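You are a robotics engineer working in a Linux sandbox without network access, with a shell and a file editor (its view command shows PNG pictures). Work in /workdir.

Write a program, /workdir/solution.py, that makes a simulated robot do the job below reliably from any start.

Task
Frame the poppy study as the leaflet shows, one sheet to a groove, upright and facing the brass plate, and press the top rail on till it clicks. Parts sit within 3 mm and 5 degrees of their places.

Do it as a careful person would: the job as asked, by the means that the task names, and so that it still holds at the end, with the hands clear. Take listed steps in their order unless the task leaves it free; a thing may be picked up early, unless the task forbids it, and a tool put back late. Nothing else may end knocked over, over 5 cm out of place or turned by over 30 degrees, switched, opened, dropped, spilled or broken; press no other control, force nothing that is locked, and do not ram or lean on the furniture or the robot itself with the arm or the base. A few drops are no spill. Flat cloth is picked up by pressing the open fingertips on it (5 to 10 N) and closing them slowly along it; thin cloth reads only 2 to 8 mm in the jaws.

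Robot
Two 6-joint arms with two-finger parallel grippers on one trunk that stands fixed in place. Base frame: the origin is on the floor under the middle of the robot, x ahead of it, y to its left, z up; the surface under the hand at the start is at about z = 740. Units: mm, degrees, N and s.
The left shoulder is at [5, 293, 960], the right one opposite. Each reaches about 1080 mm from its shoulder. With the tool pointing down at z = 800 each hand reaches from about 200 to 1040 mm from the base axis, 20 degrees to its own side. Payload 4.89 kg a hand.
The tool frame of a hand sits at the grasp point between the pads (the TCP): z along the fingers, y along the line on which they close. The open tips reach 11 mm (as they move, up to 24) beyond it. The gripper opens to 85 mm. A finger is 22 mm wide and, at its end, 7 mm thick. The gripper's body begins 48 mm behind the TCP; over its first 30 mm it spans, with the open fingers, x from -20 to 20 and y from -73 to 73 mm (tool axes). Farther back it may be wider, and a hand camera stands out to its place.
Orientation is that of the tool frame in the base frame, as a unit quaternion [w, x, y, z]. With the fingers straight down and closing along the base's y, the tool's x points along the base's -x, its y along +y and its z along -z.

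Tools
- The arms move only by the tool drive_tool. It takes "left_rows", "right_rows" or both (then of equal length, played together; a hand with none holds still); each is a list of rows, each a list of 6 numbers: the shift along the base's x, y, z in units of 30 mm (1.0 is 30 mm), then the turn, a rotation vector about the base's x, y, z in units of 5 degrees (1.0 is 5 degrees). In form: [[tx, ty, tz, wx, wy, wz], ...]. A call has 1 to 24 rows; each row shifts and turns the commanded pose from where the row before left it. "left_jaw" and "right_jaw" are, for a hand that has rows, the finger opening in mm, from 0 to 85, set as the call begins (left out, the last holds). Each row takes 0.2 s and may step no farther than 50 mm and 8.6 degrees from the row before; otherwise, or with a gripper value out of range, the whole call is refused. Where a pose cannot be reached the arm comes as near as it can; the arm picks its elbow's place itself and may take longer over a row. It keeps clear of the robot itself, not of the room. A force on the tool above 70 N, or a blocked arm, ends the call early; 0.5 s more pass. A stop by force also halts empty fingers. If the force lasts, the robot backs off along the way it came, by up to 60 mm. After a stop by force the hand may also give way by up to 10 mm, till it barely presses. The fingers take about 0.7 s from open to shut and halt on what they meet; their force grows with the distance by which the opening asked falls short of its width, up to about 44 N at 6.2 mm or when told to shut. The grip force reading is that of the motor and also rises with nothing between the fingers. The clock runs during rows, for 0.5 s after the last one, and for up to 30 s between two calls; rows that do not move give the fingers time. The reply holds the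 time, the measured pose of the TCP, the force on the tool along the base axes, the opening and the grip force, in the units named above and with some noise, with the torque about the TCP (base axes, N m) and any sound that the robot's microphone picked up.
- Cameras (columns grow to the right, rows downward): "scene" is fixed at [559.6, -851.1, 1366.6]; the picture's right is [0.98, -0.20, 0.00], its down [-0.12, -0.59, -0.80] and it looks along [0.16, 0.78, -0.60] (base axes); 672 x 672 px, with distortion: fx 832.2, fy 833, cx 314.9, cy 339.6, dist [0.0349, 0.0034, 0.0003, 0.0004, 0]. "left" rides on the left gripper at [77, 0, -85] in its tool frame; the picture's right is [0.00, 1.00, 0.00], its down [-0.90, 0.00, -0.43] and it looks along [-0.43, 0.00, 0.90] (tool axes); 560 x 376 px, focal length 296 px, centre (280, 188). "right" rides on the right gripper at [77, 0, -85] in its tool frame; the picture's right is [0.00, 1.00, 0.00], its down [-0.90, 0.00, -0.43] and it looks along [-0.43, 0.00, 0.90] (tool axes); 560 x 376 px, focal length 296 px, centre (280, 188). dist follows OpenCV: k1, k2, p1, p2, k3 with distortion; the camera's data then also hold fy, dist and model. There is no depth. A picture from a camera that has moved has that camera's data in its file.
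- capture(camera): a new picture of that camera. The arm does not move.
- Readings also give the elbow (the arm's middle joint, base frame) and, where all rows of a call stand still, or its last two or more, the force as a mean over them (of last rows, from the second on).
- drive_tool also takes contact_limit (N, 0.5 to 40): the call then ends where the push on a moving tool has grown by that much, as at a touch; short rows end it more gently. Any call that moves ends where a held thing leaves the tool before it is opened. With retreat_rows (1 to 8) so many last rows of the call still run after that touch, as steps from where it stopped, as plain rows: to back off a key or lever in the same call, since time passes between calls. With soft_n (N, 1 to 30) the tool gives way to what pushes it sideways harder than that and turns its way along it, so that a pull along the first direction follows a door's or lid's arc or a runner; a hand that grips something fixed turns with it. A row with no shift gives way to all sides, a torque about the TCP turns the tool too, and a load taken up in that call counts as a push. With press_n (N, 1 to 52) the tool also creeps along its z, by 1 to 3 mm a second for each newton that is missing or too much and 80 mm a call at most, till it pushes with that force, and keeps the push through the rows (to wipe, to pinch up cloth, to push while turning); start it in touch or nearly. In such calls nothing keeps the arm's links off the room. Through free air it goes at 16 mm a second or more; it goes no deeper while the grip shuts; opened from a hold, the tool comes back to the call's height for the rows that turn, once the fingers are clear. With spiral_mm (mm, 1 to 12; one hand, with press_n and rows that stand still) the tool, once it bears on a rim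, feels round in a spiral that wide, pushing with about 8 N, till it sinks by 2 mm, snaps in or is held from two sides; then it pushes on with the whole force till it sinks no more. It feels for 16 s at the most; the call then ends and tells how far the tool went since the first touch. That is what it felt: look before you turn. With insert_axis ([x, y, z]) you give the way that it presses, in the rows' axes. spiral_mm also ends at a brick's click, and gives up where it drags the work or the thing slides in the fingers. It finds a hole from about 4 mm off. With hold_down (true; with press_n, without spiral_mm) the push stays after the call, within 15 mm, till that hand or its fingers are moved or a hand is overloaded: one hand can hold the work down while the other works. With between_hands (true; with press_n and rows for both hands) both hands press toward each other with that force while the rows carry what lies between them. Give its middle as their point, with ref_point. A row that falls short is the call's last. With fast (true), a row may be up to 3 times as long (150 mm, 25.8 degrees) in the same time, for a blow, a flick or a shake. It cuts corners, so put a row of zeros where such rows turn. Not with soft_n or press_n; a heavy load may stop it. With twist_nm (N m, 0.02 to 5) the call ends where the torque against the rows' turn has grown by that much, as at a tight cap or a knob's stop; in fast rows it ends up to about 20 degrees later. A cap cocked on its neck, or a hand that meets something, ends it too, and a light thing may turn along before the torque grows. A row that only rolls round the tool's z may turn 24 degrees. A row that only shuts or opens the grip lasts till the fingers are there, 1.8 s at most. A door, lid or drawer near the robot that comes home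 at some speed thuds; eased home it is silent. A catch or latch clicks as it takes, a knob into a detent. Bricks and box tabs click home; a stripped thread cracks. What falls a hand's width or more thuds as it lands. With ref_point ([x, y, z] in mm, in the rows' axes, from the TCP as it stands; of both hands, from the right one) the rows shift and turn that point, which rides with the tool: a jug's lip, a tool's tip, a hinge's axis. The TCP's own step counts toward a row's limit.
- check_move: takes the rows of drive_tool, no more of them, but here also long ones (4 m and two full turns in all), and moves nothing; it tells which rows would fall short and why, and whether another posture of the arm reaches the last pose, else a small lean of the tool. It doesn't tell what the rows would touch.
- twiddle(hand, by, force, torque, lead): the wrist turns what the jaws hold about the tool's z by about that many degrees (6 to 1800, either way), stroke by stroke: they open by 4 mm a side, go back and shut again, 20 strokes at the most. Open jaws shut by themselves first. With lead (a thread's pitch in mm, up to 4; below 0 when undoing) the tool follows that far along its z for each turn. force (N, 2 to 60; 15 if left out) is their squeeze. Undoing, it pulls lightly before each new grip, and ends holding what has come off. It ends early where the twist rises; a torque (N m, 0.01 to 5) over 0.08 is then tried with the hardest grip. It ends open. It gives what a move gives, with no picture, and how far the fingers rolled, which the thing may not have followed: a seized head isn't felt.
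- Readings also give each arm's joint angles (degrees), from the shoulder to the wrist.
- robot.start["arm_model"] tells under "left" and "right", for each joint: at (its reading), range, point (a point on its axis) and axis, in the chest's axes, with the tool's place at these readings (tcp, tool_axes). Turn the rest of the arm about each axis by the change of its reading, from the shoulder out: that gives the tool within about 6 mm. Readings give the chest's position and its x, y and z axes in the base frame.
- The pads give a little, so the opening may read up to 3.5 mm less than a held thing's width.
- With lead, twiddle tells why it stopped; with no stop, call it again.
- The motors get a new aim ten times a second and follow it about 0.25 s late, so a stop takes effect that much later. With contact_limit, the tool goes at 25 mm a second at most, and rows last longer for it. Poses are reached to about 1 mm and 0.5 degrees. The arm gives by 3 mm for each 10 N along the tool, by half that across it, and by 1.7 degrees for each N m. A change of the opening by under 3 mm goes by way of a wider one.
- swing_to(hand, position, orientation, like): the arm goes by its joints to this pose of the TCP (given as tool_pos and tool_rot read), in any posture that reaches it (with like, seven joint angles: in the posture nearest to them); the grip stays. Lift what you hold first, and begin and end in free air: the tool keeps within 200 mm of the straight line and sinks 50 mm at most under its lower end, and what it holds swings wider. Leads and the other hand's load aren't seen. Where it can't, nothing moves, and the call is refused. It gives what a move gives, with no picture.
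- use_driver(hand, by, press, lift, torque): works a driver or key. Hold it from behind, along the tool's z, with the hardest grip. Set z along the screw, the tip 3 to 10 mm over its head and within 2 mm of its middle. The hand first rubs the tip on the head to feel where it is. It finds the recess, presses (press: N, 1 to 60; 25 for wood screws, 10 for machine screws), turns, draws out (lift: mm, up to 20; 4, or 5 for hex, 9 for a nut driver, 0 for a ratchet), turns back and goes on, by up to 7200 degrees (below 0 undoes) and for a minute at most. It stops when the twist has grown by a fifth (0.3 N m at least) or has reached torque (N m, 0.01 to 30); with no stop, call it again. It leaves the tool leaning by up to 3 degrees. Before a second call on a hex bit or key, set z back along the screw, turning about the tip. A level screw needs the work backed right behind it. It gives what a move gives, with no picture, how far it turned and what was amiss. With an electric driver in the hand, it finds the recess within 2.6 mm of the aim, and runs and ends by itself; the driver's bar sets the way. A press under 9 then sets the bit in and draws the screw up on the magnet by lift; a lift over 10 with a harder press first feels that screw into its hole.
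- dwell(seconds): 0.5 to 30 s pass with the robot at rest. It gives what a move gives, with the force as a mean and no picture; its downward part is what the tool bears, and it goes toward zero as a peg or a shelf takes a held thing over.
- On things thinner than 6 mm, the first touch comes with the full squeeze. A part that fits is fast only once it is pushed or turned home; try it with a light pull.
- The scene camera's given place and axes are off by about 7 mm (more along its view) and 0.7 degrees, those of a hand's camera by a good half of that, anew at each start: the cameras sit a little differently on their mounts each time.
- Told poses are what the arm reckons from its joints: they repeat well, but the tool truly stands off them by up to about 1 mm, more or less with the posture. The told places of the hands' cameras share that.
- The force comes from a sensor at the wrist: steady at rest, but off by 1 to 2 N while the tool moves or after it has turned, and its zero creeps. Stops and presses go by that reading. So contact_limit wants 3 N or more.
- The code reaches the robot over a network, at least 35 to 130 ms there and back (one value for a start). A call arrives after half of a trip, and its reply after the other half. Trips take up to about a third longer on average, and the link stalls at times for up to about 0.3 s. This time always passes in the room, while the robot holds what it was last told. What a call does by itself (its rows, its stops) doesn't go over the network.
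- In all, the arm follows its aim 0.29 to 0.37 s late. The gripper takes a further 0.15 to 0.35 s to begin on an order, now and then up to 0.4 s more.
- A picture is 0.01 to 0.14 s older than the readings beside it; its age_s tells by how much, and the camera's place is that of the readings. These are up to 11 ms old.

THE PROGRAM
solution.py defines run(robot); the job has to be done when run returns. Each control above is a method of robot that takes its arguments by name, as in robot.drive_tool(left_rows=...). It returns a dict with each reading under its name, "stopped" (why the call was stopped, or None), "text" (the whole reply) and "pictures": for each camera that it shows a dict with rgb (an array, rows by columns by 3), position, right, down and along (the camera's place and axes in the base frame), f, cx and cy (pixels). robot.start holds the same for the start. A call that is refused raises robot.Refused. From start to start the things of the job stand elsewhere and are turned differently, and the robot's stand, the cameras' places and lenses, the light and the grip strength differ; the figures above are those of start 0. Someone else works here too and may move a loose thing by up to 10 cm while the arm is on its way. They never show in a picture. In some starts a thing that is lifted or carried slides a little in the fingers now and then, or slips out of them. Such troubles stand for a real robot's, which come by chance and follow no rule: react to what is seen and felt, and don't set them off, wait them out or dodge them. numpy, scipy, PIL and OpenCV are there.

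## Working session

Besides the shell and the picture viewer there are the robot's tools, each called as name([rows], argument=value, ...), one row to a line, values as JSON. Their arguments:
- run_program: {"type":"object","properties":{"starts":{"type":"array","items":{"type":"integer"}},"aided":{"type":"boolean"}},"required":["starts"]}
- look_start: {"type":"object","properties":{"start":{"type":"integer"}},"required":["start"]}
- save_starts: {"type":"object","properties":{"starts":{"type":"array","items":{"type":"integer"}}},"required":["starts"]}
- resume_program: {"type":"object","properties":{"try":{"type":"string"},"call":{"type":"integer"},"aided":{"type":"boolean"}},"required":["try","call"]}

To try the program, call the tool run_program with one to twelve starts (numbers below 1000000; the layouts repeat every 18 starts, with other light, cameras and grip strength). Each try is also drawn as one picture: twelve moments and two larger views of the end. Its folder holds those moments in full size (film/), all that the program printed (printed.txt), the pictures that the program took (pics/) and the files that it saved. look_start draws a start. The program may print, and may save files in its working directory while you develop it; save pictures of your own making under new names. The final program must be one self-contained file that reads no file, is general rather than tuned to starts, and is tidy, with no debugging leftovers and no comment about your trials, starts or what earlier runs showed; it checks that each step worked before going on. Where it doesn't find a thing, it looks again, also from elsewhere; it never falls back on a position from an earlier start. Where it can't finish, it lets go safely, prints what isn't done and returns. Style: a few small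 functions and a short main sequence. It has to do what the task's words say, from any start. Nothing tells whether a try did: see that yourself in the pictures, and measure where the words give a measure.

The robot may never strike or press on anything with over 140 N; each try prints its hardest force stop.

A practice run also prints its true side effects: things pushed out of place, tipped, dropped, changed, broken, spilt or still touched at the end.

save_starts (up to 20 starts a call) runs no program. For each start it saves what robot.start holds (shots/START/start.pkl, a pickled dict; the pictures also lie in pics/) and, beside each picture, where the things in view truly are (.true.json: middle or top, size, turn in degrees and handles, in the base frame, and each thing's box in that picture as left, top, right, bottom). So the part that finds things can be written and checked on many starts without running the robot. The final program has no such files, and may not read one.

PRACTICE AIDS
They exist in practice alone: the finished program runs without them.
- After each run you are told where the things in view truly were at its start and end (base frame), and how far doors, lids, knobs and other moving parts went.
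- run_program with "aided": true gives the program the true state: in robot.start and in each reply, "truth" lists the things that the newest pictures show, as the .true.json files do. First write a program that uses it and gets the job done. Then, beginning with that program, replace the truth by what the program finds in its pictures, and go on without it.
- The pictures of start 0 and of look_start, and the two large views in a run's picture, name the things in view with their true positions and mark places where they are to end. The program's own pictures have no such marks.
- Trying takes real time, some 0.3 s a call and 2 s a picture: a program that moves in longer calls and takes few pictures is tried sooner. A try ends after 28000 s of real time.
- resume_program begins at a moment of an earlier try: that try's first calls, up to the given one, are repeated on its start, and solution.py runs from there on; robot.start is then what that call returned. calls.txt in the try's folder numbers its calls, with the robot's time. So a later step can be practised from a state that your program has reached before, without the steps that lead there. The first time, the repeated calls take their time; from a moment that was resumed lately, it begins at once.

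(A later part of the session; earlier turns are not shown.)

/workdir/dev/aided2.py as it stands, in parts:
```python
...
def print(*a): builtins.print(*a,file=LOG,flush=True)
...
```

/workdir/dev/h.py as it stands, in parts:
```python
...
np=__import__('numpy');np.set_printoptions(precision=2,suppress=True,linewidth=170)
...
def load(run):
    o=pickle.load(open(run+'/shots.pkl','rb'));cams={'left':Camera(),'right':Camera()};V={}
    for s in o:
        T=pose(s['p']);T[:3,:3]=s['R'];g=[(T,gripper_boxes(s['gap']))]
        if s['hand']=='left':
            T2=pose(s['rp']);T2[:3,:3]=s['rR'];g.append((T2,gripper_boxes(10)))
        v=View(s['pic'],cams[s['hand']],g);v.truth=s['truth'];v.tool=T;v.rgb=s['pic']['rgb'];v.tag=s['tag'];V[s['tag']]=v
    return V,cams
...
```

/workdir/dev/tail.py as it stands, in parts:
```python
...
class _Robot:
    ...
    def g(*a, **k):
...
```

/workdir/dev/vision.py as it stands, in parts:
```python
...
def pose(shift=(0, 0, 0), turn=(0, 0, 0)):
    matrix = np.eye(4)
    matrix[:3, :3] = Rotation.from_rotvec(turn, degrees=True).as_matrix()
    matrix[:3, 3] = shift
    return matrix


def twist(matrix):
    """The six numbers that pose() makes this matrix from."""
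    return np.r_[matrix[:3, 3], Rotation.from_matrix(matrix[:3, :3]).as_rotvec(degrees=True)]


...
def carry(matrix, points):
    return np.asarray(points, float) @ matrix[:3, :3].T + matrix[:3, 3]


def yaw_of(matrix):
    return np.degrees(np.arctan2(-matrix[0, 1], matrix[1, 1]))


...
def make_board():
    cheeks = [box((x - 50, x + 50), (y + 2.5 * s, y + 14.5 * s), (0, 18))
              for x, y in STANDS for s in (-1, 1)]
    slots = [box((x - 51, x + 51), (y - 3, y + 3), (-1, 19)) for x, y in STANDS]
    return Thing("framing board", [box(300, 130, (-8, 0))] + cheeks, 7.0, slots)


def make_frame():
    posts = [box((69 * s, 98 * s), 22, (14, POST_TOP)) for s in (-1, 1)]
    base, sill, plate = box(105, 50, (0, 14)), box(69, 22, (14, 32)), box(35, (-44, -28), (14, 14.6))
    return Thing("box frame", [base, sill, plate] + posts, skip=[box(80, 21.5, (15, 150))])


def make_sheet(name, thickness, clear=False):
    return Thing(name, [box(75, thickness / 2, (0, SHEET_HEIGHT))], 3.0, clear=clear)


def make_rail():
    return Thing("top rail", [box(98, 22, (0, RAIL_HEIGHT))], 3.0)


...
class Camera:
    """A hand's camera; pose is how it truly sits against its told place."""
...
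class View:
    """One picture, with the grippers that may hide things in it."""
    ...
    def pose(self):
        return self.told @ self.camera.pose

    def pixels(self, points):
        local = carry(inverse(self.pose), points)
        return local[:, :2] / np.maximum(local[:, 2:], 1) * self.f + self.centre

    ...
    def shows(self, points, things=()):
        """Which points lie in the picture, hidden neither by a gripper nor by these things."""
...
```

```bash
cd /workdir && grep -n "== fit_rail" runs/009_start18/log.txt; sed -n '/== fit_rail/,$p' runs/009_start18/log.txt | cut -c1-220; grep -c '!!' runs/009_start*/log.txt
```

```text
481:== fit_rail
== fit_rail
 == pick_rail
  == find_from_above top rail
   #178 266.8 l [449.9, 300.2, 1101.2] 0.3 F [0.2, 0.1, -0.2] gap 85.3 0.1   
   #179 268.3 r [707.3, -227.5, 990.0] -89.0 F [0.0, 0.5, 0.3] gap 0.0 21.7   
   #180 271.6 r [639.8, -259.8, 1119.2] -0.1 F [-0.2, -2.7, 2.5] gap 0.0 21.1   
   view 46 right
   #182 273.3 r [771.3, -260.1, 1119.2] 0.3 F [-0.7, -2.4, 2.7] gap 0.0 21.1   
   view 47 right
   best_fit [46, 47] 18 1.00 top rail mid[ 601.99 -228.76  757.67] yaw -88.98 tilt[ 0.4  -0.06]
  #184 276.7 r [574.3, -202.1, 989.8] -44.4 F [1.0, -0.6, 2.3] gap 0.0 21.5   
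  #185 278.0 r [574.4, -201.6, 939.5] -44.7 F [0.7, -0.5, 2.5] gap 0.0 21.2   
  view 48 right
  #187 279.3 r [574.0, -201.7, 989.7] -44.9 F [0.7, -0.8, 1.7] gap 0.0 20.4   
  #188 281.4 r [602.4, -228.0, 989.9] -88.9 F [0.0, 0.5, 0.4] gap 61.9 0.0 {'right_jaw': 62}  
  #189 282.6 r [601.9, -229.2, 916.3] -88.9 F [0.2, 0.6, 0.4] gap 61.9 0.1 {'right_jaw': 62}  
  view 49 right
  fit [48, 49] framing board mid[ 682.33 -228.04  756.44] yaw -89.03 tilt[-0. -0.] [0.85 1.  ]
  fit [48, 49] top rail mid[ 602.42 -230.12  757.2 ] yaw -89.03 tilt[0.39 0.65] [0.95 0.93]
  support 48 top rail 0.95
  support 49 top rail 0.93
  #191 283.9 r [602.1, -230.5, 916.5] -88.9 F [0.1, 0.1, 0.3] gap 61.9 0.0 {'right_jaw': 62}  
  #192 285.7 r [602.3, -230.9, 816.7] -89.4 F [0.1, -0.2, 0.7] gap 61.9 0.1   
        * top rail ([632.0, -195.0, 758.0], -88.0, 0, [748.0, 767.0])
        * top rail ([635.0, -192.0, 758.0], -88.0, 0, [748.0, 767.0])
  view 50 right
  support 50 top rail 0.03
  !! pick_rail Slipped()
 #194 287.3 r [602.3, -230.9, 816.8] -89.4 F [0.0, 0.0, 0.6] gap 61.9 0.0 {'right_jaw': 62}  
       * top rail ([645.0, -179.0, 757.0], -88.0, 0, [748.0, 767.0])
 == pick_rail
  == find_from_above top rail
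   #195 289.1 r [601.8, -230.9, 989.8] -89.4 F [-0.3, -0.3, 0.4] gap 61.9 0.0   
   #196 292.4 r [640.3, -260.3, 1119.2] 0.1 F [-0.4, -3.0, 2.8] gap 61.9 0.0   
   view 51 right
   #198 294.2 r [770.7, -259.5, 1119.1] 0.0 F [-0.5, -3.1, 3.1] gap 61.9 0.0   
   view 52 right
   best_fit [51, 52] 18 0.99 top rail mid[ 645.37 -177.71  757.54] yaw -87.75 tilt[-2.81 -0.15]
  !! pick_rail Failure('there is no room for the fingers beside the top rail')
 !! fit_rail Failure('there is no room for the fingers beside the top rail')
cpu 12.165483731
runs/009_start18/log.txt:4
runs/009_start19/log.txt:0
runs/009_start20/log.txt:0
runs/009_start22/log.txt:0
runs/009_start23/log.txt:0
runs/009_start24/log.txt:0
```

View /workdir/runs/009_start18/film.png

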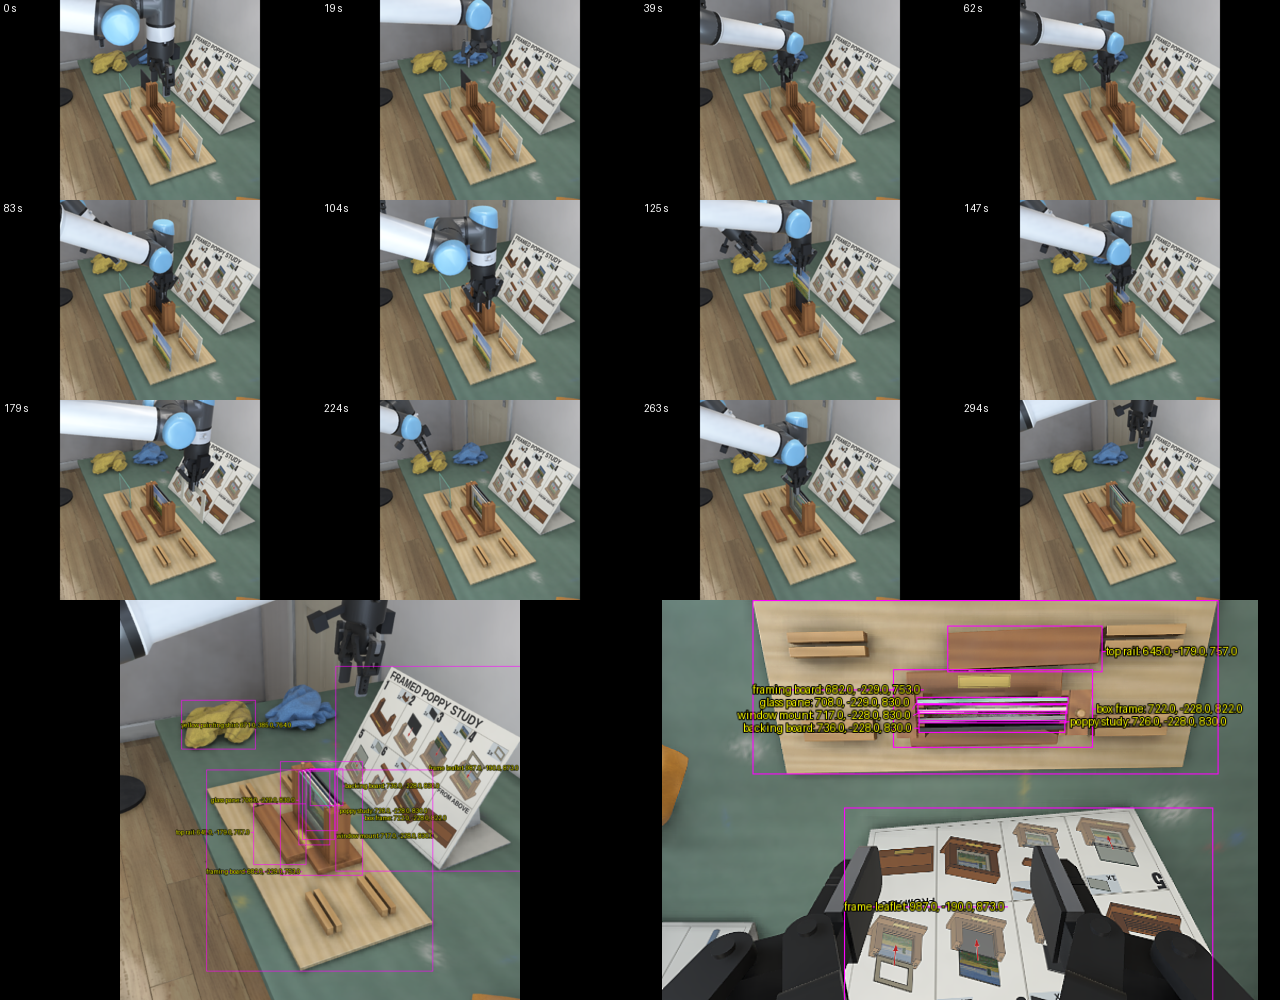

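run_program(starts=[25,26,27,28,29,30,31,32,33,34,35,21], aided=true)

```text
start 25: the program ran to its end; ended at 296 s after 185 calls; force stops 0; side effects: none; picture: runs/010_start25/film.png
truly, at the start (base frame, mm): box frame middle [772.0, -250.0, 822.0], turned -90.0 degrees; glass pane middle [687.0, -45.0, 803.0], turned -90.0 degrees; window mount middle [801.0, -455.0, 803.0], turned -90.0 degrees; poppy study middle [687.0, -455.0, 803.0], turned -90.0 degrees; backing board middle [797.0, -45.0, 803.0], turned -90.0 degrees; top rail middle [612.0, -182.0, 757.0], turned -70.0 degrees
truly, at the end (base frame, mm): box frame middle [772.0, -250.0, 822.0], turned -90.0 degrees; glass pane middle [759.0, -249.0, 830.0], turned -90.0 degrees; window mount middle [767.0, -249.0, 830.0], turned -90.0 degrees; poppy study middle [777.0, -250.0, 830.0], turned -90.0 degrees; top rail middle [772.0, -250.0, 896.0], turned -90.0 degrees; framing board middle [732.0, -250.0, 753.0], turned -90.0 degrees; frame leaflet middle [1017.0, -295.0, 873.0], turned -99.0 degrees
The study is framed and the top rail has clicked on.

start 26: the program ran to its end; ended at 304 s after 193 calls; force stops 0; side effects: none; picture: runs/010_start26/film.png
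truly, at the start (base frame, mm): box frame middle [724.0, -307.0, 822.0], turned -90.0 degrees; glass pane middle [638.0, -103.0, 803.0], turned -90.0 degrees; window mount middle [755.0, -512.0, 803.0], turned -90.0 degrees; poppy study middle [641.0, -513.0, 803.0], turned -90.0 degrees; backing board middle [748.0, -102.0, 803.0], turned -90.0 degrees; top rail middle [563.0, -326.0, 757.0], turned -78.0 degrees; framing board middle [684.0, -308.0, 753.0], turned -90.0 degrees
truly, at the end (base frame, mm): box frame middle [724.0, -307.0, 822.0], turned -90.0 degrees; glass pane middle [710.0, -308.0, 830.0], turned -89.0 degrees; window mount middle [720.0, -307.0, 830.0], turned -90.0 degrees; poppy study middle [729.0, -307.0, 830.0], turned -90.0 degrees; top rail middle [724.0, -307.0, 896.0], turned -90.0 degrees; framing board middle [684.0, -308.0, 753.0], turned -90.0 degrees; frame leaflet middle [1004.0, -244.0, 873.0], turned -108.0 degrees
The study is framed and the top rail has clicked on.

start 27: the program ran to its end; ended at 290 s after 176 calls; force stops 0; side effects: none; picture: runs/010_start27/film.png
truly, at the start (base frame, mm): box frame middle [797.0, -268.0, 822.0], turned 90.0 degrees; glass pane middle [648.0, -51.0, 803.0], turned -90.0 degrees; window mount middle [763.0, -461.0, 803.0], turned -90.0 degrees; poppy study middle [649.0, -461.0, 803.0], turned -90.0 degrees; backing board middle [758.0, -51.0, 803.0], turned -90.0 degrees; top rail middle [579.0, -196.0, 757.0], turned 100.0 degrees; yellow painting shirt middle [671.0, 385.0, 764.0], its own corners (two of the hem, then the upper outer ends) [[647.0, 412.0, 741.0], [634.0, 364.0, 742.0], [696.0, 294.0, 741.0], [576.0, 463.0, 743.0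]], the middle of its top edge [674.0, 426.0, 741.0], 25% lying open; framing board middle [693.0, -256.0, 753.0], turned -90.0 degrees
truly, at the end (base frame, mm): box frame middle [797.0, -268.0, 822.0], turned 90.0 degrees; backing board middle [784.0, -268.0, 830.0], turned 90.0 degrees; top rail middle [797.0, -268.0, 896.0], turned -90.0 degrees; frame leaflet middle [989.0, -252.0, 873.0], turned -89.0 degrees; framing board middle [693.0, -256.0, 753.0], turned -90.0 degrees
The study is framed and the top rail has clicked on.

start 28: the program ran to its end; ended at 312 s after 198 calls; force stops 0; side effects: none; picture: runs/010_start28/film.png
truly, at the start (base frame, mm): box frame middle [718.0, -330.0, 822.0], turned -87.0 degrees; glass pane middle [624.0, -129.0, 803.0], turned -87.0 degrees; window mount middle [756.0, -533.0, 803.0], turned -87.0 degrees; poppy study middle [643.0, -538.0, 803.0], turned -87.0 degrees; backing board middle [734.0, -124.0, 803.0], turned -87.0 degrees; top rail middle [572.0, -249.0, 757.0], turned -93.0 degrees; framing board middle [678.0, -332.0, 753.0], turned -87.0 degrees; yellow painting shirt middle [671.0, 285.0, 764.0], its own corners (two of the hem, then the upper outer ends) [[647.0, 312.0, 741.0], [634.0, 264.0, 742.0], [696.0, 194.0, 741.0], [576.0, 363.0, 743.0]], the middle of its top edge [674.0, 326.0, 741.0], 25% lying open
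truly, at the end (base frame, mm): box frame middle [718.0, -330.0, 822.0], turned -87.0 degrees; glass pane middle [704.0, -330.0, 830.0], turned -87.0 degrees; window mount middle [713.0, -329.0, 830.0], turned -87.0 degrees; poppy study middle [722.0, -329.0, 830.0], turned -87.0 degrees; top rail middle [718.0, -330.0, 896.0], turned -87.0 degrees; framing board middle [678.0, -332.0, 753.0], turned -87.0 degrees; frame leaflet middle [965.0, -373.0, 873.0], turned -88.0 degrees; yellow painting shirt middle [671.0, 285.0, 764.0], its own corners (two of the hem, then the upper outer ends) [[647.0, 312.0, 741.0], [634.0, 264.0, 742.0], [696.0, 194.0, 741.0], [576.0, 363.0, 743.0]], the middle of its top edge [674.0, 326.0, 741.0], 25% lying open
The study is framed and the top rail has clicked on.

start 29: the program ran to its end; ended at 311 s after 211 calls; force stops 0; side effects: none; picture: runs/010_start29/film.png
truly, at the start (base frame, mm): box frame middle [703.0, -281.0, 822.0], turned -173.0 degrees; glass pane middle [645.0, -69.0, 803.0], turned -89.0 degrees; window mount middle [765.0, -477.0, 803.0], turned -89.0 degrees; poppy study middle [651.0, -479.0, 803.0], turned -89.0 degrees; backing board middle [755.0, -67.0, 803.0], turned -89.0 degrees; top rail middle [553.0, -111.0, 756.0], turned 93.0 degrees; framing board middle [693.0, -273.0, 753.0], turned -89.0 degrees
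truly, at the end (base frame, mm): box frame middle [704.0, -281.0, 822.0], turned -173.0 degrees; glass pane middle [702.0, -268.0, 830.0], turned -173.0 degrees; window mount middle [703.0, -277.0, 830.0], turned -174.0 degrees; poppy study middle [705.0, -285.0, 830.0], turned -173.0 degrees; top rail middle [704.0, -281.0, 896.0], turned -173.0 degrees; framing board middle [693.0, -273.0, 753.0], turned -89.0 degrees; frame leaflet middle [992.0, -372.0, 873.0], turned -99.0 degrees
The study is framed and the top rail has clicked on.

start 30: the program ran to its end; ended at 278 s after 180 calls; force stops 0; side effects: none; picture: runs/010_start30/film.png
truly, at the start (base frame, mm): box frame middle [774.0, -234.0, 822.0], turned -88.0 degrees; glass pane middle [682.0, -32.0, 803.0], turned -88.0 degrees; window mount middle [810.0, -438.0, 803.0], turned -88.0 degrees; poppy study middle [697.0, -442.0, 803.0], turned -88.0 degrees; backing board middle [792.0, -28.0, 803.0], turned -88.0 degrees; top rail middle [599.0, -250.0, 757.0], turned -74.0 degrees; framing board middle [734.0, -235.0, 753.0], turned -88.0 degrees
truly, at the end (base frame, mm): box frame middle [775.0, -234.0, 822.0], turned -88.0 degrees; glass pane middle [761.0, -235.0, 830.0], turned -88.0 degrees; window mount middle [770.0, -233.0, 830.0], turned -88.0 degrees; poppy study middle [779.0, -234.0, 830.0], turned -88.0 degrees; top rail middle [775.0, -234.0, 896.0], turned -88.0 degrees; framing board middle [734.0, -235.0, 753.0], turned -88.0 degrees; frame leaflet middle [1050.0, -305.0, 873.0], turned -106.0 degrees
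The study is framed and the top rail has clicked on.

start 31: the program ran to its end; ended at 332 s after 204 calls; force stops 0; side effects: none; picture: runs/010_start31/film.png
truly, at the start (base frame, mm): box frame middle [722.0, -250.0, 822.0], turned -90.0 degrees; glass pane middle [637.0, -45.0, 803.0], turned -90.0 degrees; window mount middle [751.0, -455.0, 803.0], turned -90.0 degrees; poppy study middle [637.0, -455.0, 803.0], turned -90.0 degrees; backing board middle [747.0, -45.0, 803.0], turned -90.0 degrees; top rail middle [557.0, -383.0, 757.0], turned 109.0 degrees; framing board middle [682.0, -250.0, 753.0], turned -90.0 degrees
truly, at the end (base frame, mm): box frame middle [722.0, -250.0, 822.0], turned -90.0 degrees; glass pane middle [709.0, -250.0, 830.0], turned -90.0 degrees; window mount middle [717.0, -250.0, 830.0], turned -90.0 degrees; poppy study middle [727.0, -250.0, 830.0], turned -90.0 degrees; top rail middle [722.0, -250.0, 896.0], turned -90.0 degrees; framing board middle [682.0, -250.0, 753.0], turned -90.0 degrees; frame leaflet middle [954.0, -184.0, 873.0], turned -98.0 degrees; yellow painting shirt middle [671.0, 385.0, 764.0], its own corners (two of the hem, then the upper outer ends) [[647.0, 412.0, 741.0], [634.0, 364.0, 742.0], [696.0, 294.0, 741.0], [576.0, 463.0, 743.0]], the middle of its top edge [674.0, 426.0, 741.0], 25% lying open
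The study is framed and the top rail has clicked on.

start 32: the program ran to its end; ended at 280 s after 176 calls; force stops 0; side effects: none; picture: runs/010_start32/film.png
truly, at the start (base frame, mm): box frame middle [722.0, -200.0, 822.0], turned -90.0 degrees; glass pane middle [637.0, 5.0, 803.0], turned -90.0 degrees; window mount middle [751.0, -405.0, 803.0], turned -90.0 degrees; poppy study middle [637.0, -405.0, 803.0], turned -90.0 degrees; backing board middle [747.0, 5.0, 803.0], turned -90.0 degrees; top rail middle [574.0, -221.0, 757.0], turned 57.0 degrees; framing board middle [682.0, -200.0, 753.0], turned -90.0 degrees; orange duster middle [849.0, -739.0, 755.0], its own corners [[868.0, -713.0, 741.0], [879.0, -797.0, 741.0], [809.0, -690.0, 741.0], [793.0, -628.0, 741.0]], 35% lying open
truly, at the end (base frame, mm): box frame middle [722.0, -200.0, 822.0], turned -90.0 degrees; glass pane middle [709.0, -200.0, 830.0], turned -90.0 degrees; window mount middle [718.0, -200.0, 830.0], turned -90.0 degrees; poppy study middle [727.0, -200.0, 830.0], turned -90.0 degrees; top rail middle [722.0, -200.0, 896.0], turned -90.0 degrees; framing board middle [682.0, -200.0, 753.0], turned -90.0 degrees; frame leaflet middle [990.0, -301.0, 873.0], turned -96.0 degrees; yellow painting shirt middle [671.0, 435.0, 764.0], its own corners (two of the hem, then the upper outer ends) [[647.0, 462.0, 741.0], [634.0, 414.0, 742.0], [696.0, 344.0, 741.0], [576.0, 513.0, 743.0]], the middle of its top edge [674.0, 476.0, 741.0], 25% lying open
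The study is framed and the top rail has clicked on.

start 33: the program ran to its end; ended at 349 s after 224 calls; force stops 0; side effects: none; picture: runs/010_start33/film.png
truly, at the start (base frame, mm): box frame middle [770.0, -236.0, 822.0], turned -88.0 degrees; glass pane middle [678.0, -35.0, 803.0], turned -88.0 degrees; window mount middle [806.0, -440.0, 803.0], turned -88.0 degrees; poppy study middle [693.0, -444.0, 803.0], turned -88.0 degrees; backing board middle [788.0, -30.0, 803.0], turned -88.0 degrees; top rail middle [630.0, -323.0, 757.0], turned 86.0 degrees; framing board middle [730.0, -238.0, 753.0], turned -88.0 degrees
truly, at the end (base frame, mm): box frame middle [771.0, -235.0, 822.0], turned -88.0 degrees; glass pane middle [758.0, -236.0, 830.0], turned -88.0 degrees; window mount middle [767.0, -235.0, 830.0], turned -88.0 degrees; poppy study middle [776.0, -234.0, 830.0], turned -88.0 degrees; top rail middle [771.0, -235.0, 896.0], turned 92.0 degrees; framing board middle [731.0, -238.0, 753.0], turned -88.0 degrees; frame leaflet middle [1030.0, -251.0, 873.0], turned -89.0 degrees
The study is framed and the top rail has clicked on.

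start 34: the program ran to its end; ended at 308 s after 198 calls; force stops 0; side effects: none; picture: runs/010_start34/film.png
truly, at the start (base frame, mm): box frame middle [725.0, -235.0, 822.0], turned -88.0 degrees; glass pane middle [634.0, -32.0, 803.0], turned -88.0 degrees; window mount middle [759.0, -439.0, 803.0], turned -88.0 degrees; poppy study middle [645.0, -442.0, 803.0], turned -88.0 degrees; backing board middle [744.0, -29.0, 803.0], turned -88.0 degrees; top rail middle [605.0, -238.0, 757.0], turned -88.0 degrees; framing board middle [685.0, -236.0, 753.0], turned -88.0 degrees; yellow painting shirt middle [671.0, 385.0, 764.0], its own corners (two of the hem, then the upper outer ends) [[647.0, 412.0, 741.0], [634.0, 364.0, 742.0], [696.0, 294.0, 741.0], [576.0, 463.0, 743.0]], the middle of its top edge [674.0, 426.0, 741.0], 25% lying open
truly, at the end (base frame, mm): box frame middle [725.0, -235.0, 822.0], turned -88.0 degrees; glass pane middle [711.0, -235.0, 830.0], turned -89.0 degrees; window mount middle [721.0, -236.0, 830.0], turned -88.0 degrees; poppy study middle [730.0, -235.0, 830.0], turned -89.0 degrees; top rail middle [725.0, -235.0, 896.0], turned -89.0 degrees; framing board middle [685.0, -236.0, 753.0], turned -88.0 degrees; frame leaflet middle [976.0, -179.0, 873.0], turned -79.0 degrees
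The study is framed and the top rail has clicked on.

start 35: the program ran to its end; ended at 247 s after 156 calls; force stops 0; side effects: none; picture: runs/010_start35/film.png
truly, at the start (base frame, mm): box frame middle [706.0, -384.0, 822.0], turned -15.0 degrees; glass pane middle [632.0, -151.0, 803.0], turned -88.0 degrees; window mount middle [758.0, -557.0, 803.0], turned -88.0 degrees; poppy study middle [645.0, -561.0, 803.0], turned -88.0 degrees; backing board middle [742.0, -147.0, 803.0], turned -88.0 degrees; top rail middle [537.0, -436.0, 755.0], turned 84.0 degrees; framing board middle [683.0, -354.0, 753.0], turned -88.0 degrees
truly, at the end (base frame, mm): box frame middle [706.0, -385.0, 822.0], turned -15.0 degrees; glass pane middle [702.0, -398.0, 830.0], turned -15.0 degrees; window mount middle [706.0, -389.0, 830.0], turned -15.0 degrees; poppy study middle [708.0, -380.0, 830.0], turned -15.0 degrees; backing board middle [710.0, -371.0, 830.0], turned -15.0 degrees; top rail middle [537.0, -436.0, 755.0], turned 84.0 degrees; frame leaflet middle [953.0, -470.0, 873.0], turned -92.0 degrees; framing board middle [683.0, -354.0, 753.0], turned -88.0 degrees; yellow painting shirt middle [671.0, 285.0, 764.0], its own corners (two of the hem, then the upper outer ends) [[647.0, 312.0, 741.0], [634.0, 264.0, 742.0], [696.0, 194.0, 741.0], [576.0, 363.0, 743.0]], the middle of its top edge [674.0, 326.0, 741.0], 25% lying open
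Not finished: there is no room for the fingers beside the top rail.

start 21: the program ran to its end; ended at 114 s after 66 calls; force stops 0; side effects: none; picture: runs/010_start21/film.png
truly, at the start (base frame, mm): box frame middle [722.0, -250.0, 822.0], turned -90.0 degrees; glass pane middle [637.0, -45.0, 803.0], turned -90.0 degrees; window mount middle [751.0, -455.0, 803.0], turned -90.0 degrees; poppy study middle [637.0, -455.0, 803.0], turned -90.0 degrees; backing board middle [747.0, -45.0, 803.0], turned -90.0 degrees; top rail middle [585.0, -265.0, 757.0], turned -61.0 degrees; framing board middle [682.0, -250.0, 753.0], turned -90.0 degrees
truly, at the end (base frame, mm): box frame middle [722.0, -250.0, 822.0], turned -90.0 degrees; glass pane middle [637.0, -45.0, 803.0], turned -90.0 degrees; window mount middle [751.0, -455.0, 803.0], turned -90.0 degrees; poppy study middle [577.0, -455.0, 756.0], turned -90.0 degrees; backing board middle [735.0, -249.0, 830.0], turned -90.0 degrees; top rail middle [585.0, -265.0, 757.0], turned -61.0 degrees; framing board middle [682.0, -250.0, 753.0], turned -90.0 degrees; frame leaflet middle [972.0, -361.0, 873.0], turned -91.0 degrees; yellow painting shirt middle [671.0, 385.0, 764.0], its own corners (two of the hem, then the upper outer ends) [[647.0, 412.0, 741.0], [634.0, 364.0, 742.0], [696.0, 294.0, 741.0], [576.0, 463.0, 743.0]], the middle of its top edge [674.0, 426.0, 741.0], 25% lying open; orange duster middle [849.0, -789.0, 755.0], its own corners [[868.0, -763.0, 741.0], [879.0, -847.0, 741.0], [809.0, -740.0, 741.0], [793.0, -678.0, 741.0]], 35% lying open
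Not finished: the poppy study is not in its stand.
```

```bash
cd /workdir && grep -c '!! pick\|!! lower\|!! press' runs/010_start*/log.txt; sed -n '/== fit_rail/,$p' runs/010_start35/log.txt | cut -c1-200;  sed -n '/== frame_sheet poppy/,$p' runs/010_start21/log.txt | cut -c1-200
```

```text
runs/010_start21/log.txt:2
runs/010_start25/log.txt:0
runs/010_start26/log.txt:0
runs/010_start27/log.txt:0
runs/010_start28/log.txt:1
runs/010_start29/log.txt:0
runs/010_start30/log.txt:0
runs/010_start31/log.txt:2
runs/010_start32/log.txt:0
runs/010_start33/log.txt:0
runs/010_start34/log.txt:0
runs/010_start35/log.txt:1
== fit_rail
 == pick_rail
  == find_from_above top rail
   #149 238.8 l [450.3, 299.3, 1099.8] 0.2 F [-0.3, 0.3, -0.2] gap 85.1 0.1   
         * glass pane ([702.0, -397.0, 830.0], -15.0, 0, [775.0, 885.0])
   #150 240.3 r [701.8, -396.9, 990.2] -14.5 F [-0.1, -0.2, 0.3] gap 0.0 21.6   
         * glass pane ([702.0, -398.0, 830.0], -15.0, 0, [775.0, 885.0])
   #151 242.2 r [640.1, -260.4, 1120.2] -0.1 F [-0.3, 0.1, 1.2] gap 0.0 21.1   
   view 40 right
   #153 243.9 r [771.0, -259.6, 1118.7] -0.1 F [-0.6, 0.1, 0.3] gap 0.0 21.2   
   view 41 right
   best_fit [40, 41] 18 0.46 top rail mid[ 535.57 -438.03  750.62] yaw -96.27 tilt[ 0.29 -0.14]
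   #155 247.1 r [700.7, -450.2, 1120.3] 0.2 F [-0.7, 0.4, 1.2] gap 0.0 21.1   
   view 42 right
   best_fit [41, 42] 18 0.99 top rail mid[ 707.47 -355.18  752.86] yaw -14.66 tilt[-9.17  0.56]
  !! pick_rail Failure('there is no room for the fingers beside the top rail')
 !! fit_rail Failure('there is no room for the fingers beside the top rail')
cpu 10.107541616
== frame_sheet poppy study
 == pick_sheet poppy study
  #48 80.6 l [449.7, 299.7, 1100.1] 0.1 F [0.2, -0.3, -0.4] gap 85.3 0.0   
  #49 82.2 r [733.8, -248.2, 990.3] -89.8 F [0.2, 0.0, 0.1] gap 0.0 20.3   
  #50 85.5 r [571.8, -452.9, 990.3] 0.2 F [3.1, -0.8, 3.1] gap 0.0 20.3   
  #51 86.7 r [571.7, -454.5, 987.1] 0.1 F [2.9, -0.9, 3.3] gap 0.0 20.4   
  view 15 right
  #53 90.2 r [635.8, -453.0, 989.5] -90.0 F [-0.2, 0.0, -0.3] gap 30.0 0.1 {'right_jaw': 30}  
  #54 91.6 r [636.9, -453.5, 939.3] -89.8 F [0.1, -0.1, -0.2] gap 30.0 0.0 {'right_jaw': 30}  
  view 16 right
  fit [15, 16] framing board mid[ 681.13 -248.51  757.55] yaw -89.78 tilt[-0.  0.] [0.74 0.96]
  best_fit [15, 16] 9 1.00 poppy study mid[ 636.75 -453.67  803.8 ] yaw -89.85 tilt[-0.03  0.06]
  #56 93.6 r [637.2, -453.5, 890.3] -89.8 F [0.2, 0.0, -0.5] gap 30.0 0.0   
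  #57 96.0 r [636.9, -453.3, 854.8] -89.8 F [0.0, -0.1, 0.4] gap 30.0 0.0 {'contact_limit': 5.0}  
  #58 98.4 r [636.9, -453.3, 854.8] -89.8 F [0.4, 0.4, 0.5] gap 4.1 21.4 {'right_jaw': 0}  
  #59 101.7 r [636.8, -453.6, 1034.8] -89.8 F [0.0, 0.3, 0.2] gap 0.0 20.0  STOP  the held thing left the tool; the commanded  ['heard: thud']
        * poppy study ([577.0, -455.0, 756.0], -90.0, 104, [741.0, 772.0])
  !! pick_sheet Slipped()
 #60 103.9 r [636.8, -453.6, 1034.7] -89.8 F [0.3, 0.0, 0.5] gap 30.0 0.1 {'right_jaw': 30}  
 == pick_sheet poppy study
  #61 107.2 r [572.0, -452.0, 990.2] -0.0 F [3.5, -0.6, 3.7] gap 30.0 0.1   
  #62 108.4 r [572.1, -453.1, 987.3] -0.1 F [3.5, -1.1, 3.6] gap 30.0 0.1   
  view 17 right
  #64 112.0 r [636.5, -453.2, 990.1] -89.5 F [0.5, 0.3, 0.2] gap 30.0 0.0 {'right_jaw': 30}  
  #65 113.3 r [637.2, -453.5, 938.9] -89.8 F [0.0, 0.0, 0.2] gap 30.0 0.1 {'right_jaw': 30}  
  view 18 right
  fit [17, 18] framing board mid[ 681.21 -248.37  757.52] yaw -89.79 tilt[-0.  0.] [0.56 0.85]
  best_fit [17, 18] 9 0.42 poppy study mid[ 636.04 -423.54  803.43] yaw -89.68 tilt[ 1.32 -0.  ]
  !! pick_sheet Failure('the poppy study is not in its stand')
 !! frame_sheet Failure('the poppy study is not in its stand')
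cpu 5.128423389
```

View /workdir/runs/010_start21/film.png

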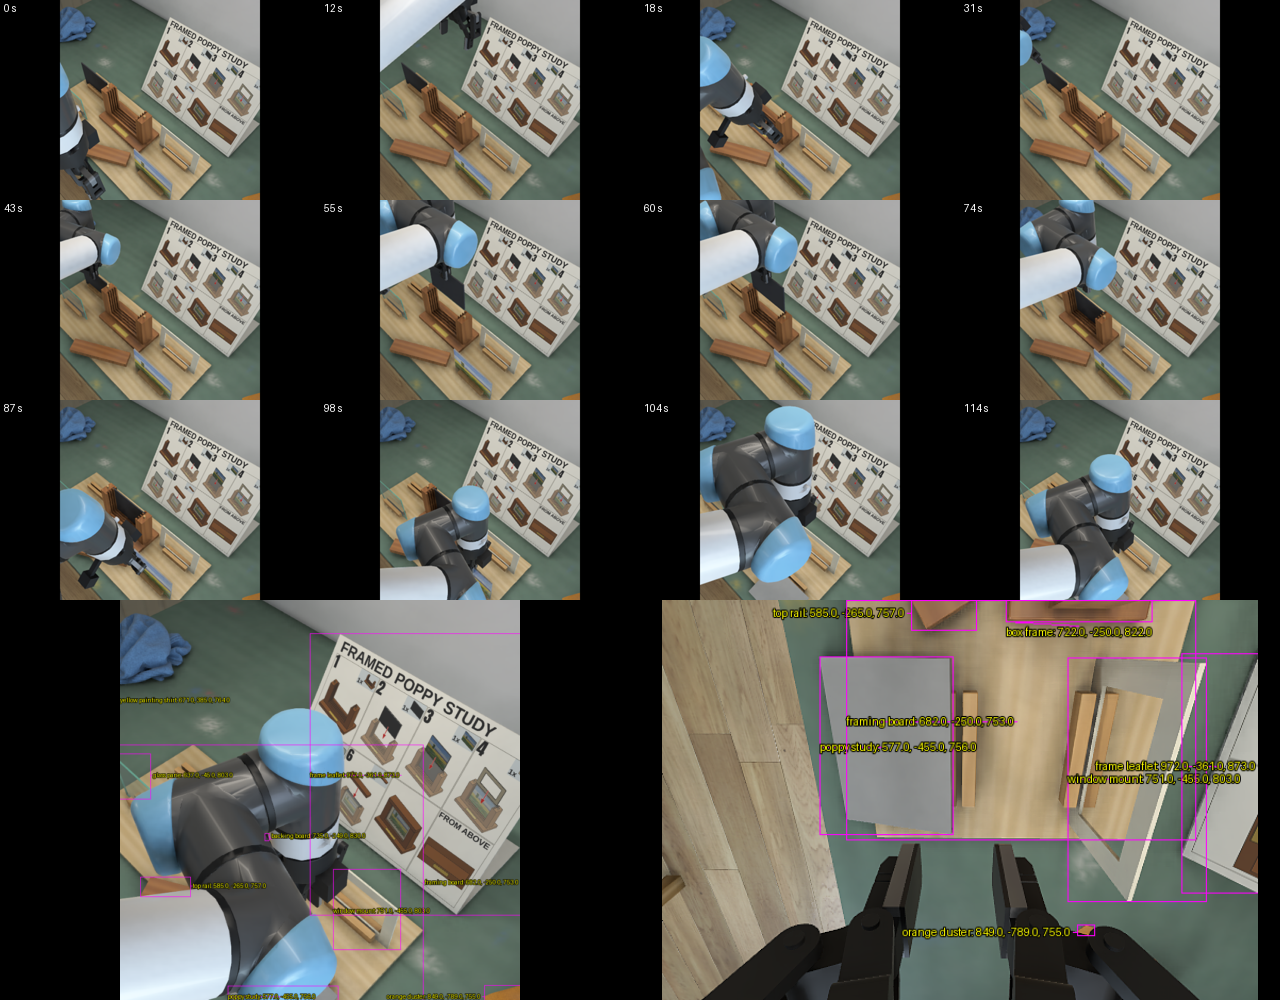

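```bash
cd /workdir && cat dev/h.py; cat > dev/g.py <<'EOF'
import sys, pickle, importlib.util
sys.path.insert(0,'/workdir/dev')
import numpy as np, cv2
np.set_printoptions(precision=2, suppress=True, linewidth=200)
exec(open('/workdir/dev/vision.py').read()+open('/workdir/dev/task.py').read())
def views_of(run):
    D=pickle.load(open(f'/workdir/runs/{run}/views.pkl','rb')); V=[]
    for d in D:
        c=Camera(); c.pose=d['cam']; v=View(d['pic'],c,d['grippers']); v.d=d; V.append(v)
    return V
def things_of(v):
    T=dict((t.name,t) for t in [make_board(),make_frame(),make_rail(),make_sheet("backing board", 4), make_sheet("poppy study", 4),make_sheet("window mount", 3), make_sheet("glass pane", 3, clear=True)])
    for n,p in v.d['poses'].items(): T[n].pose=p
    return T
def show(t):
    y=yaw_of(t.pose)
    return f'{t.name} mid{carry(t.pose, (0, 0, t.boxes[:, 1, 2].max() / 2))} yaw {y:.2f} tilt{twist(pose(turn=(0, 0, -y)) @ t.pose)[3:5]}'
def draw(views, things, name='a', k=1.0, cols=2):
    ims=[]
    for v in views:
        im=cv2.resize(v.d['pic']['rgb'],None,fx=k,fy=k,interpolation=cv2.INTER_CUBIC).copy()
        for t in things:
            if t.pose is None: continue
            w=carry(t.pose,t.points); s=v.shows(w,[x for x in things if x.pose is not None])
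            for p in v.pixels(w[s]): cv2.circle(im,(int(round((p[0]+.5)*k-.5)),int(round((p[1]+.5)*k-.5))),0,(255,0,255),-1)
        ims.append(im)
    while len(ims)%cols and len(ims)>cols: ims.append(np.zeros_like(ims[0]))
    im=np.vstack([np.hstack(ims[i:i+cols]) for i in range(0,len(ims),cols)])
    cv2.imwrite(f'/workdir/v/{name}.png',im[...,::-1])
EOF
cat > dev/t2.py <<'EOF'
exec(open('/workdir/dev/g.py').read())
V=views_of('010_start35'); draw(V[40:43],[])
print(V[40].d['truth']['top rail'])
EOF
python3 dev/t2.py; grep -h "best_fit.*top rail" runs/009*/log.txt runs/010*/log.txt | grep " 18 \| 12 \| 6 " | cut -c1-140
```

```text
import sys,pickle,time;sys.path.insert(0,'/workdir/dev')
np=__import__('numpy');np.set_printoptions(precision=2,suppress=True,linewidth=170)
from vision import *
def load(run):
    o=pickle.load(open(run+'/shots.pkl','rb'));cams={'left':Camera(),'right':Camera()};V={}
    for s in o:
        T=pose(s['p']);T[:3,:3]=s['R'];g=[(T,gripper_boxes(s['gap']))]
        if s['hand']=='left':
            T2=pose(s['rp']);T2[:3,:3]=s['rR'];g.append((T2,gripper_boxes(10)))
        v=View(s['pic'],cams[s['hand']],g);v.truth=s['truth'];v.tool=T;v.rgb=s['pic']['rgb'];v.tag=s['tag'];V[s['tag']]=v
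    return V,cams
def draw(items,name='v/a.png',cols=3,s=1):
    ims=[]
    for v,things,scene in items:
        im=cv2.resize(np.clip(v.image,0,255).astype(np.uint8),None,fx=s,fy=s,interpolation=cv2.INTER_CUBIC)
        for t in things:
            m=match_edges(v,t,scene,0)
            if not m: continue
            e,_=edge_errors(v,t,*m[:3]);px=(v.pixels(carry(t.pose,m[0]))+.5)*s-.5
            for p,ok in zip(px,(abs(e)<1)&(m[3]>.3)): cv2.circle(im,tuple(np.rint(p).astype(int)),0 if s<2 else 1,(0,255,0) if ok else (255,0,255),-1)
        cv2.putText(im,getattr(v,'tag',''),(5,15),0,.5,(255,255,0));ims.append(im)
    while len(ims)%cols: ims.append(ims[0]*0)
    cv2.imwrite(name,np.vstack([np.hstack(ims[i:i+cols]) for i in range(0,len(ims),cols)])[...,::-1])
def show(t): return f'{t.name} {t.pose[:3,3]} yaw {yaw_of(t.pose):.2f} tilt {twist(pose(turn=(0,0,-yaw_of(t.pose)))@t.pose)[3:5]}'
([537.0, -436.0, 755.0], 84.0, 9, [740.0, 769.0])
   best_fit [46, 47] 18 1.00 top rail mid[ 601.99 -228.76  757.67] yaw -88.98 tilt[ 0.4  -0.06]
   best_fit [51, 52] 18 0.99 top rail mid[ 645.37 -177.71  757.54] yaw -87.75 tilt[-2.81 -0.15]
   best_fit [36, 37] 18 0.50 top rail mid[ 540.5  -205.43  753.34] yaw -88.18 tilt[11.24  0.83]
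   best_fit [37, 38] 18 0.49 top rail mid[ 541.01 -206.01  756.59] yaw -87.95 tilt[11.06  0.08]
   best_fit [38, 39] 18 0.96 top rail mid[ 540.4  -205.14  754.83] yaw -88.12 tilt[11.2   0.59]
   best_fit [36, 37] 18 0.97 top rail mid[623.52 -83.57 759.15] yaw -100.41 tilt[-0.63 -0.71]
   best_fit [36, 37] 18 0.94 top rail mid[ 606.64 -279.34  757.21] yaw -88.05 tilt[0.54 0.29]
   best_fit [50, 51] 18 0.87 top rail mid[606.58 -44.   757.68] yaw -91.95 tilt[ 1.53 -0.26]
   best_fit [36, 37] 18 0.50 top rail mid[ 551.64 -163.73  756.03] yaw -102.53 tilt[5.48 1.37]
   best_fit [37, 38] 18 0.49 top rail mid[ 550.63 -162.78  755.91] yaw -102.35 tilt[-0.44  0.18]
   best_fit [38, 39] 18 0.98 top rail mid[ 551.47 -164.42  758.95] yaw -102.38 tilt[1.22 0.21]
   best_fit [36, 37] 18 0.97 top rail mid[ 613.01 -182.31  759.43] yaw -69.43 tilt[ 3.58 -1.62]
   best_fit [40, 41] 18 0.99 top rail mid[ 562.63 -324.38  753.98] yaw -78.02 tilt[ 1.8  -1.93]
   best_fit [36, 37] 18 1.00 top rail mid[ 579.5  -196.37  759.17] yaw -79.58 tilt[ 0.05 -1.07]
   best_fit [36, 37] 18 0.87 top rail mid[ 571.76 -249.77  758.55] yaw -92.53 tilt[ 3.12 -1.13]
   best_fit [41, 42] 18 0.98 top rail mid[ 576.17 -252.39  758.03] yaw -95.74 tilt[-2.44  0.28]
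   best_fit [44, 45] 18 0.48 top rail mid[ 552.38 -110.67  753.24] yaw -87.76 tilt[15.03  0.49]
   best_fit [45, 46] 18 0.49 top rail mid[ 552.48 -109.75  754.91] yaw -87.99 tilt[15.01  0.92]
   best_fit [46, 47] 18 0.99 top rail mid[ 552.42 -111.03  754.3 ] yaw -87.39 tilt[14.89 -0.72]
   best_fit [36, 37] 18 0.98 top rail mid[ 598.35 -250.06  759.52] yaw -73.42 tilt[ 7.77 -4.04]
   best_fit [40, 41] 18 0.99 top rail mid[ 556.22 -384.78  754.23] yaw -71.00 tilt[-0.06 -1.1 ]
   best_fit [36, 37] 18 0.99 top rail mid[ 573.15 -221.57  758.92] yaw -123.55 tilt[-1.05  1.01]
   best_fit [36, 37] 18 0.97 top rail mid[ 631.08 -322.7   757.16] yaw -93.55 tilt[ 0.92 -0.09]
   best_fit [36, 37] 18 0.98 top rail mid[ 603.47 -238.08  756.6 ] yaw -88.51 tilt[0.6  0.89]
   best_fit [40, 41] 18 0.46 top rail mid[ 535.57 -438.03  750.62] yaw -96.27 tilt[ 0.29 -0.14]
   best_fit [41, 42] 18 0.99 top rail mid[ 707.47 -355.18  752.86] yaw -14.66 tilt[-9.17  0.56]
```

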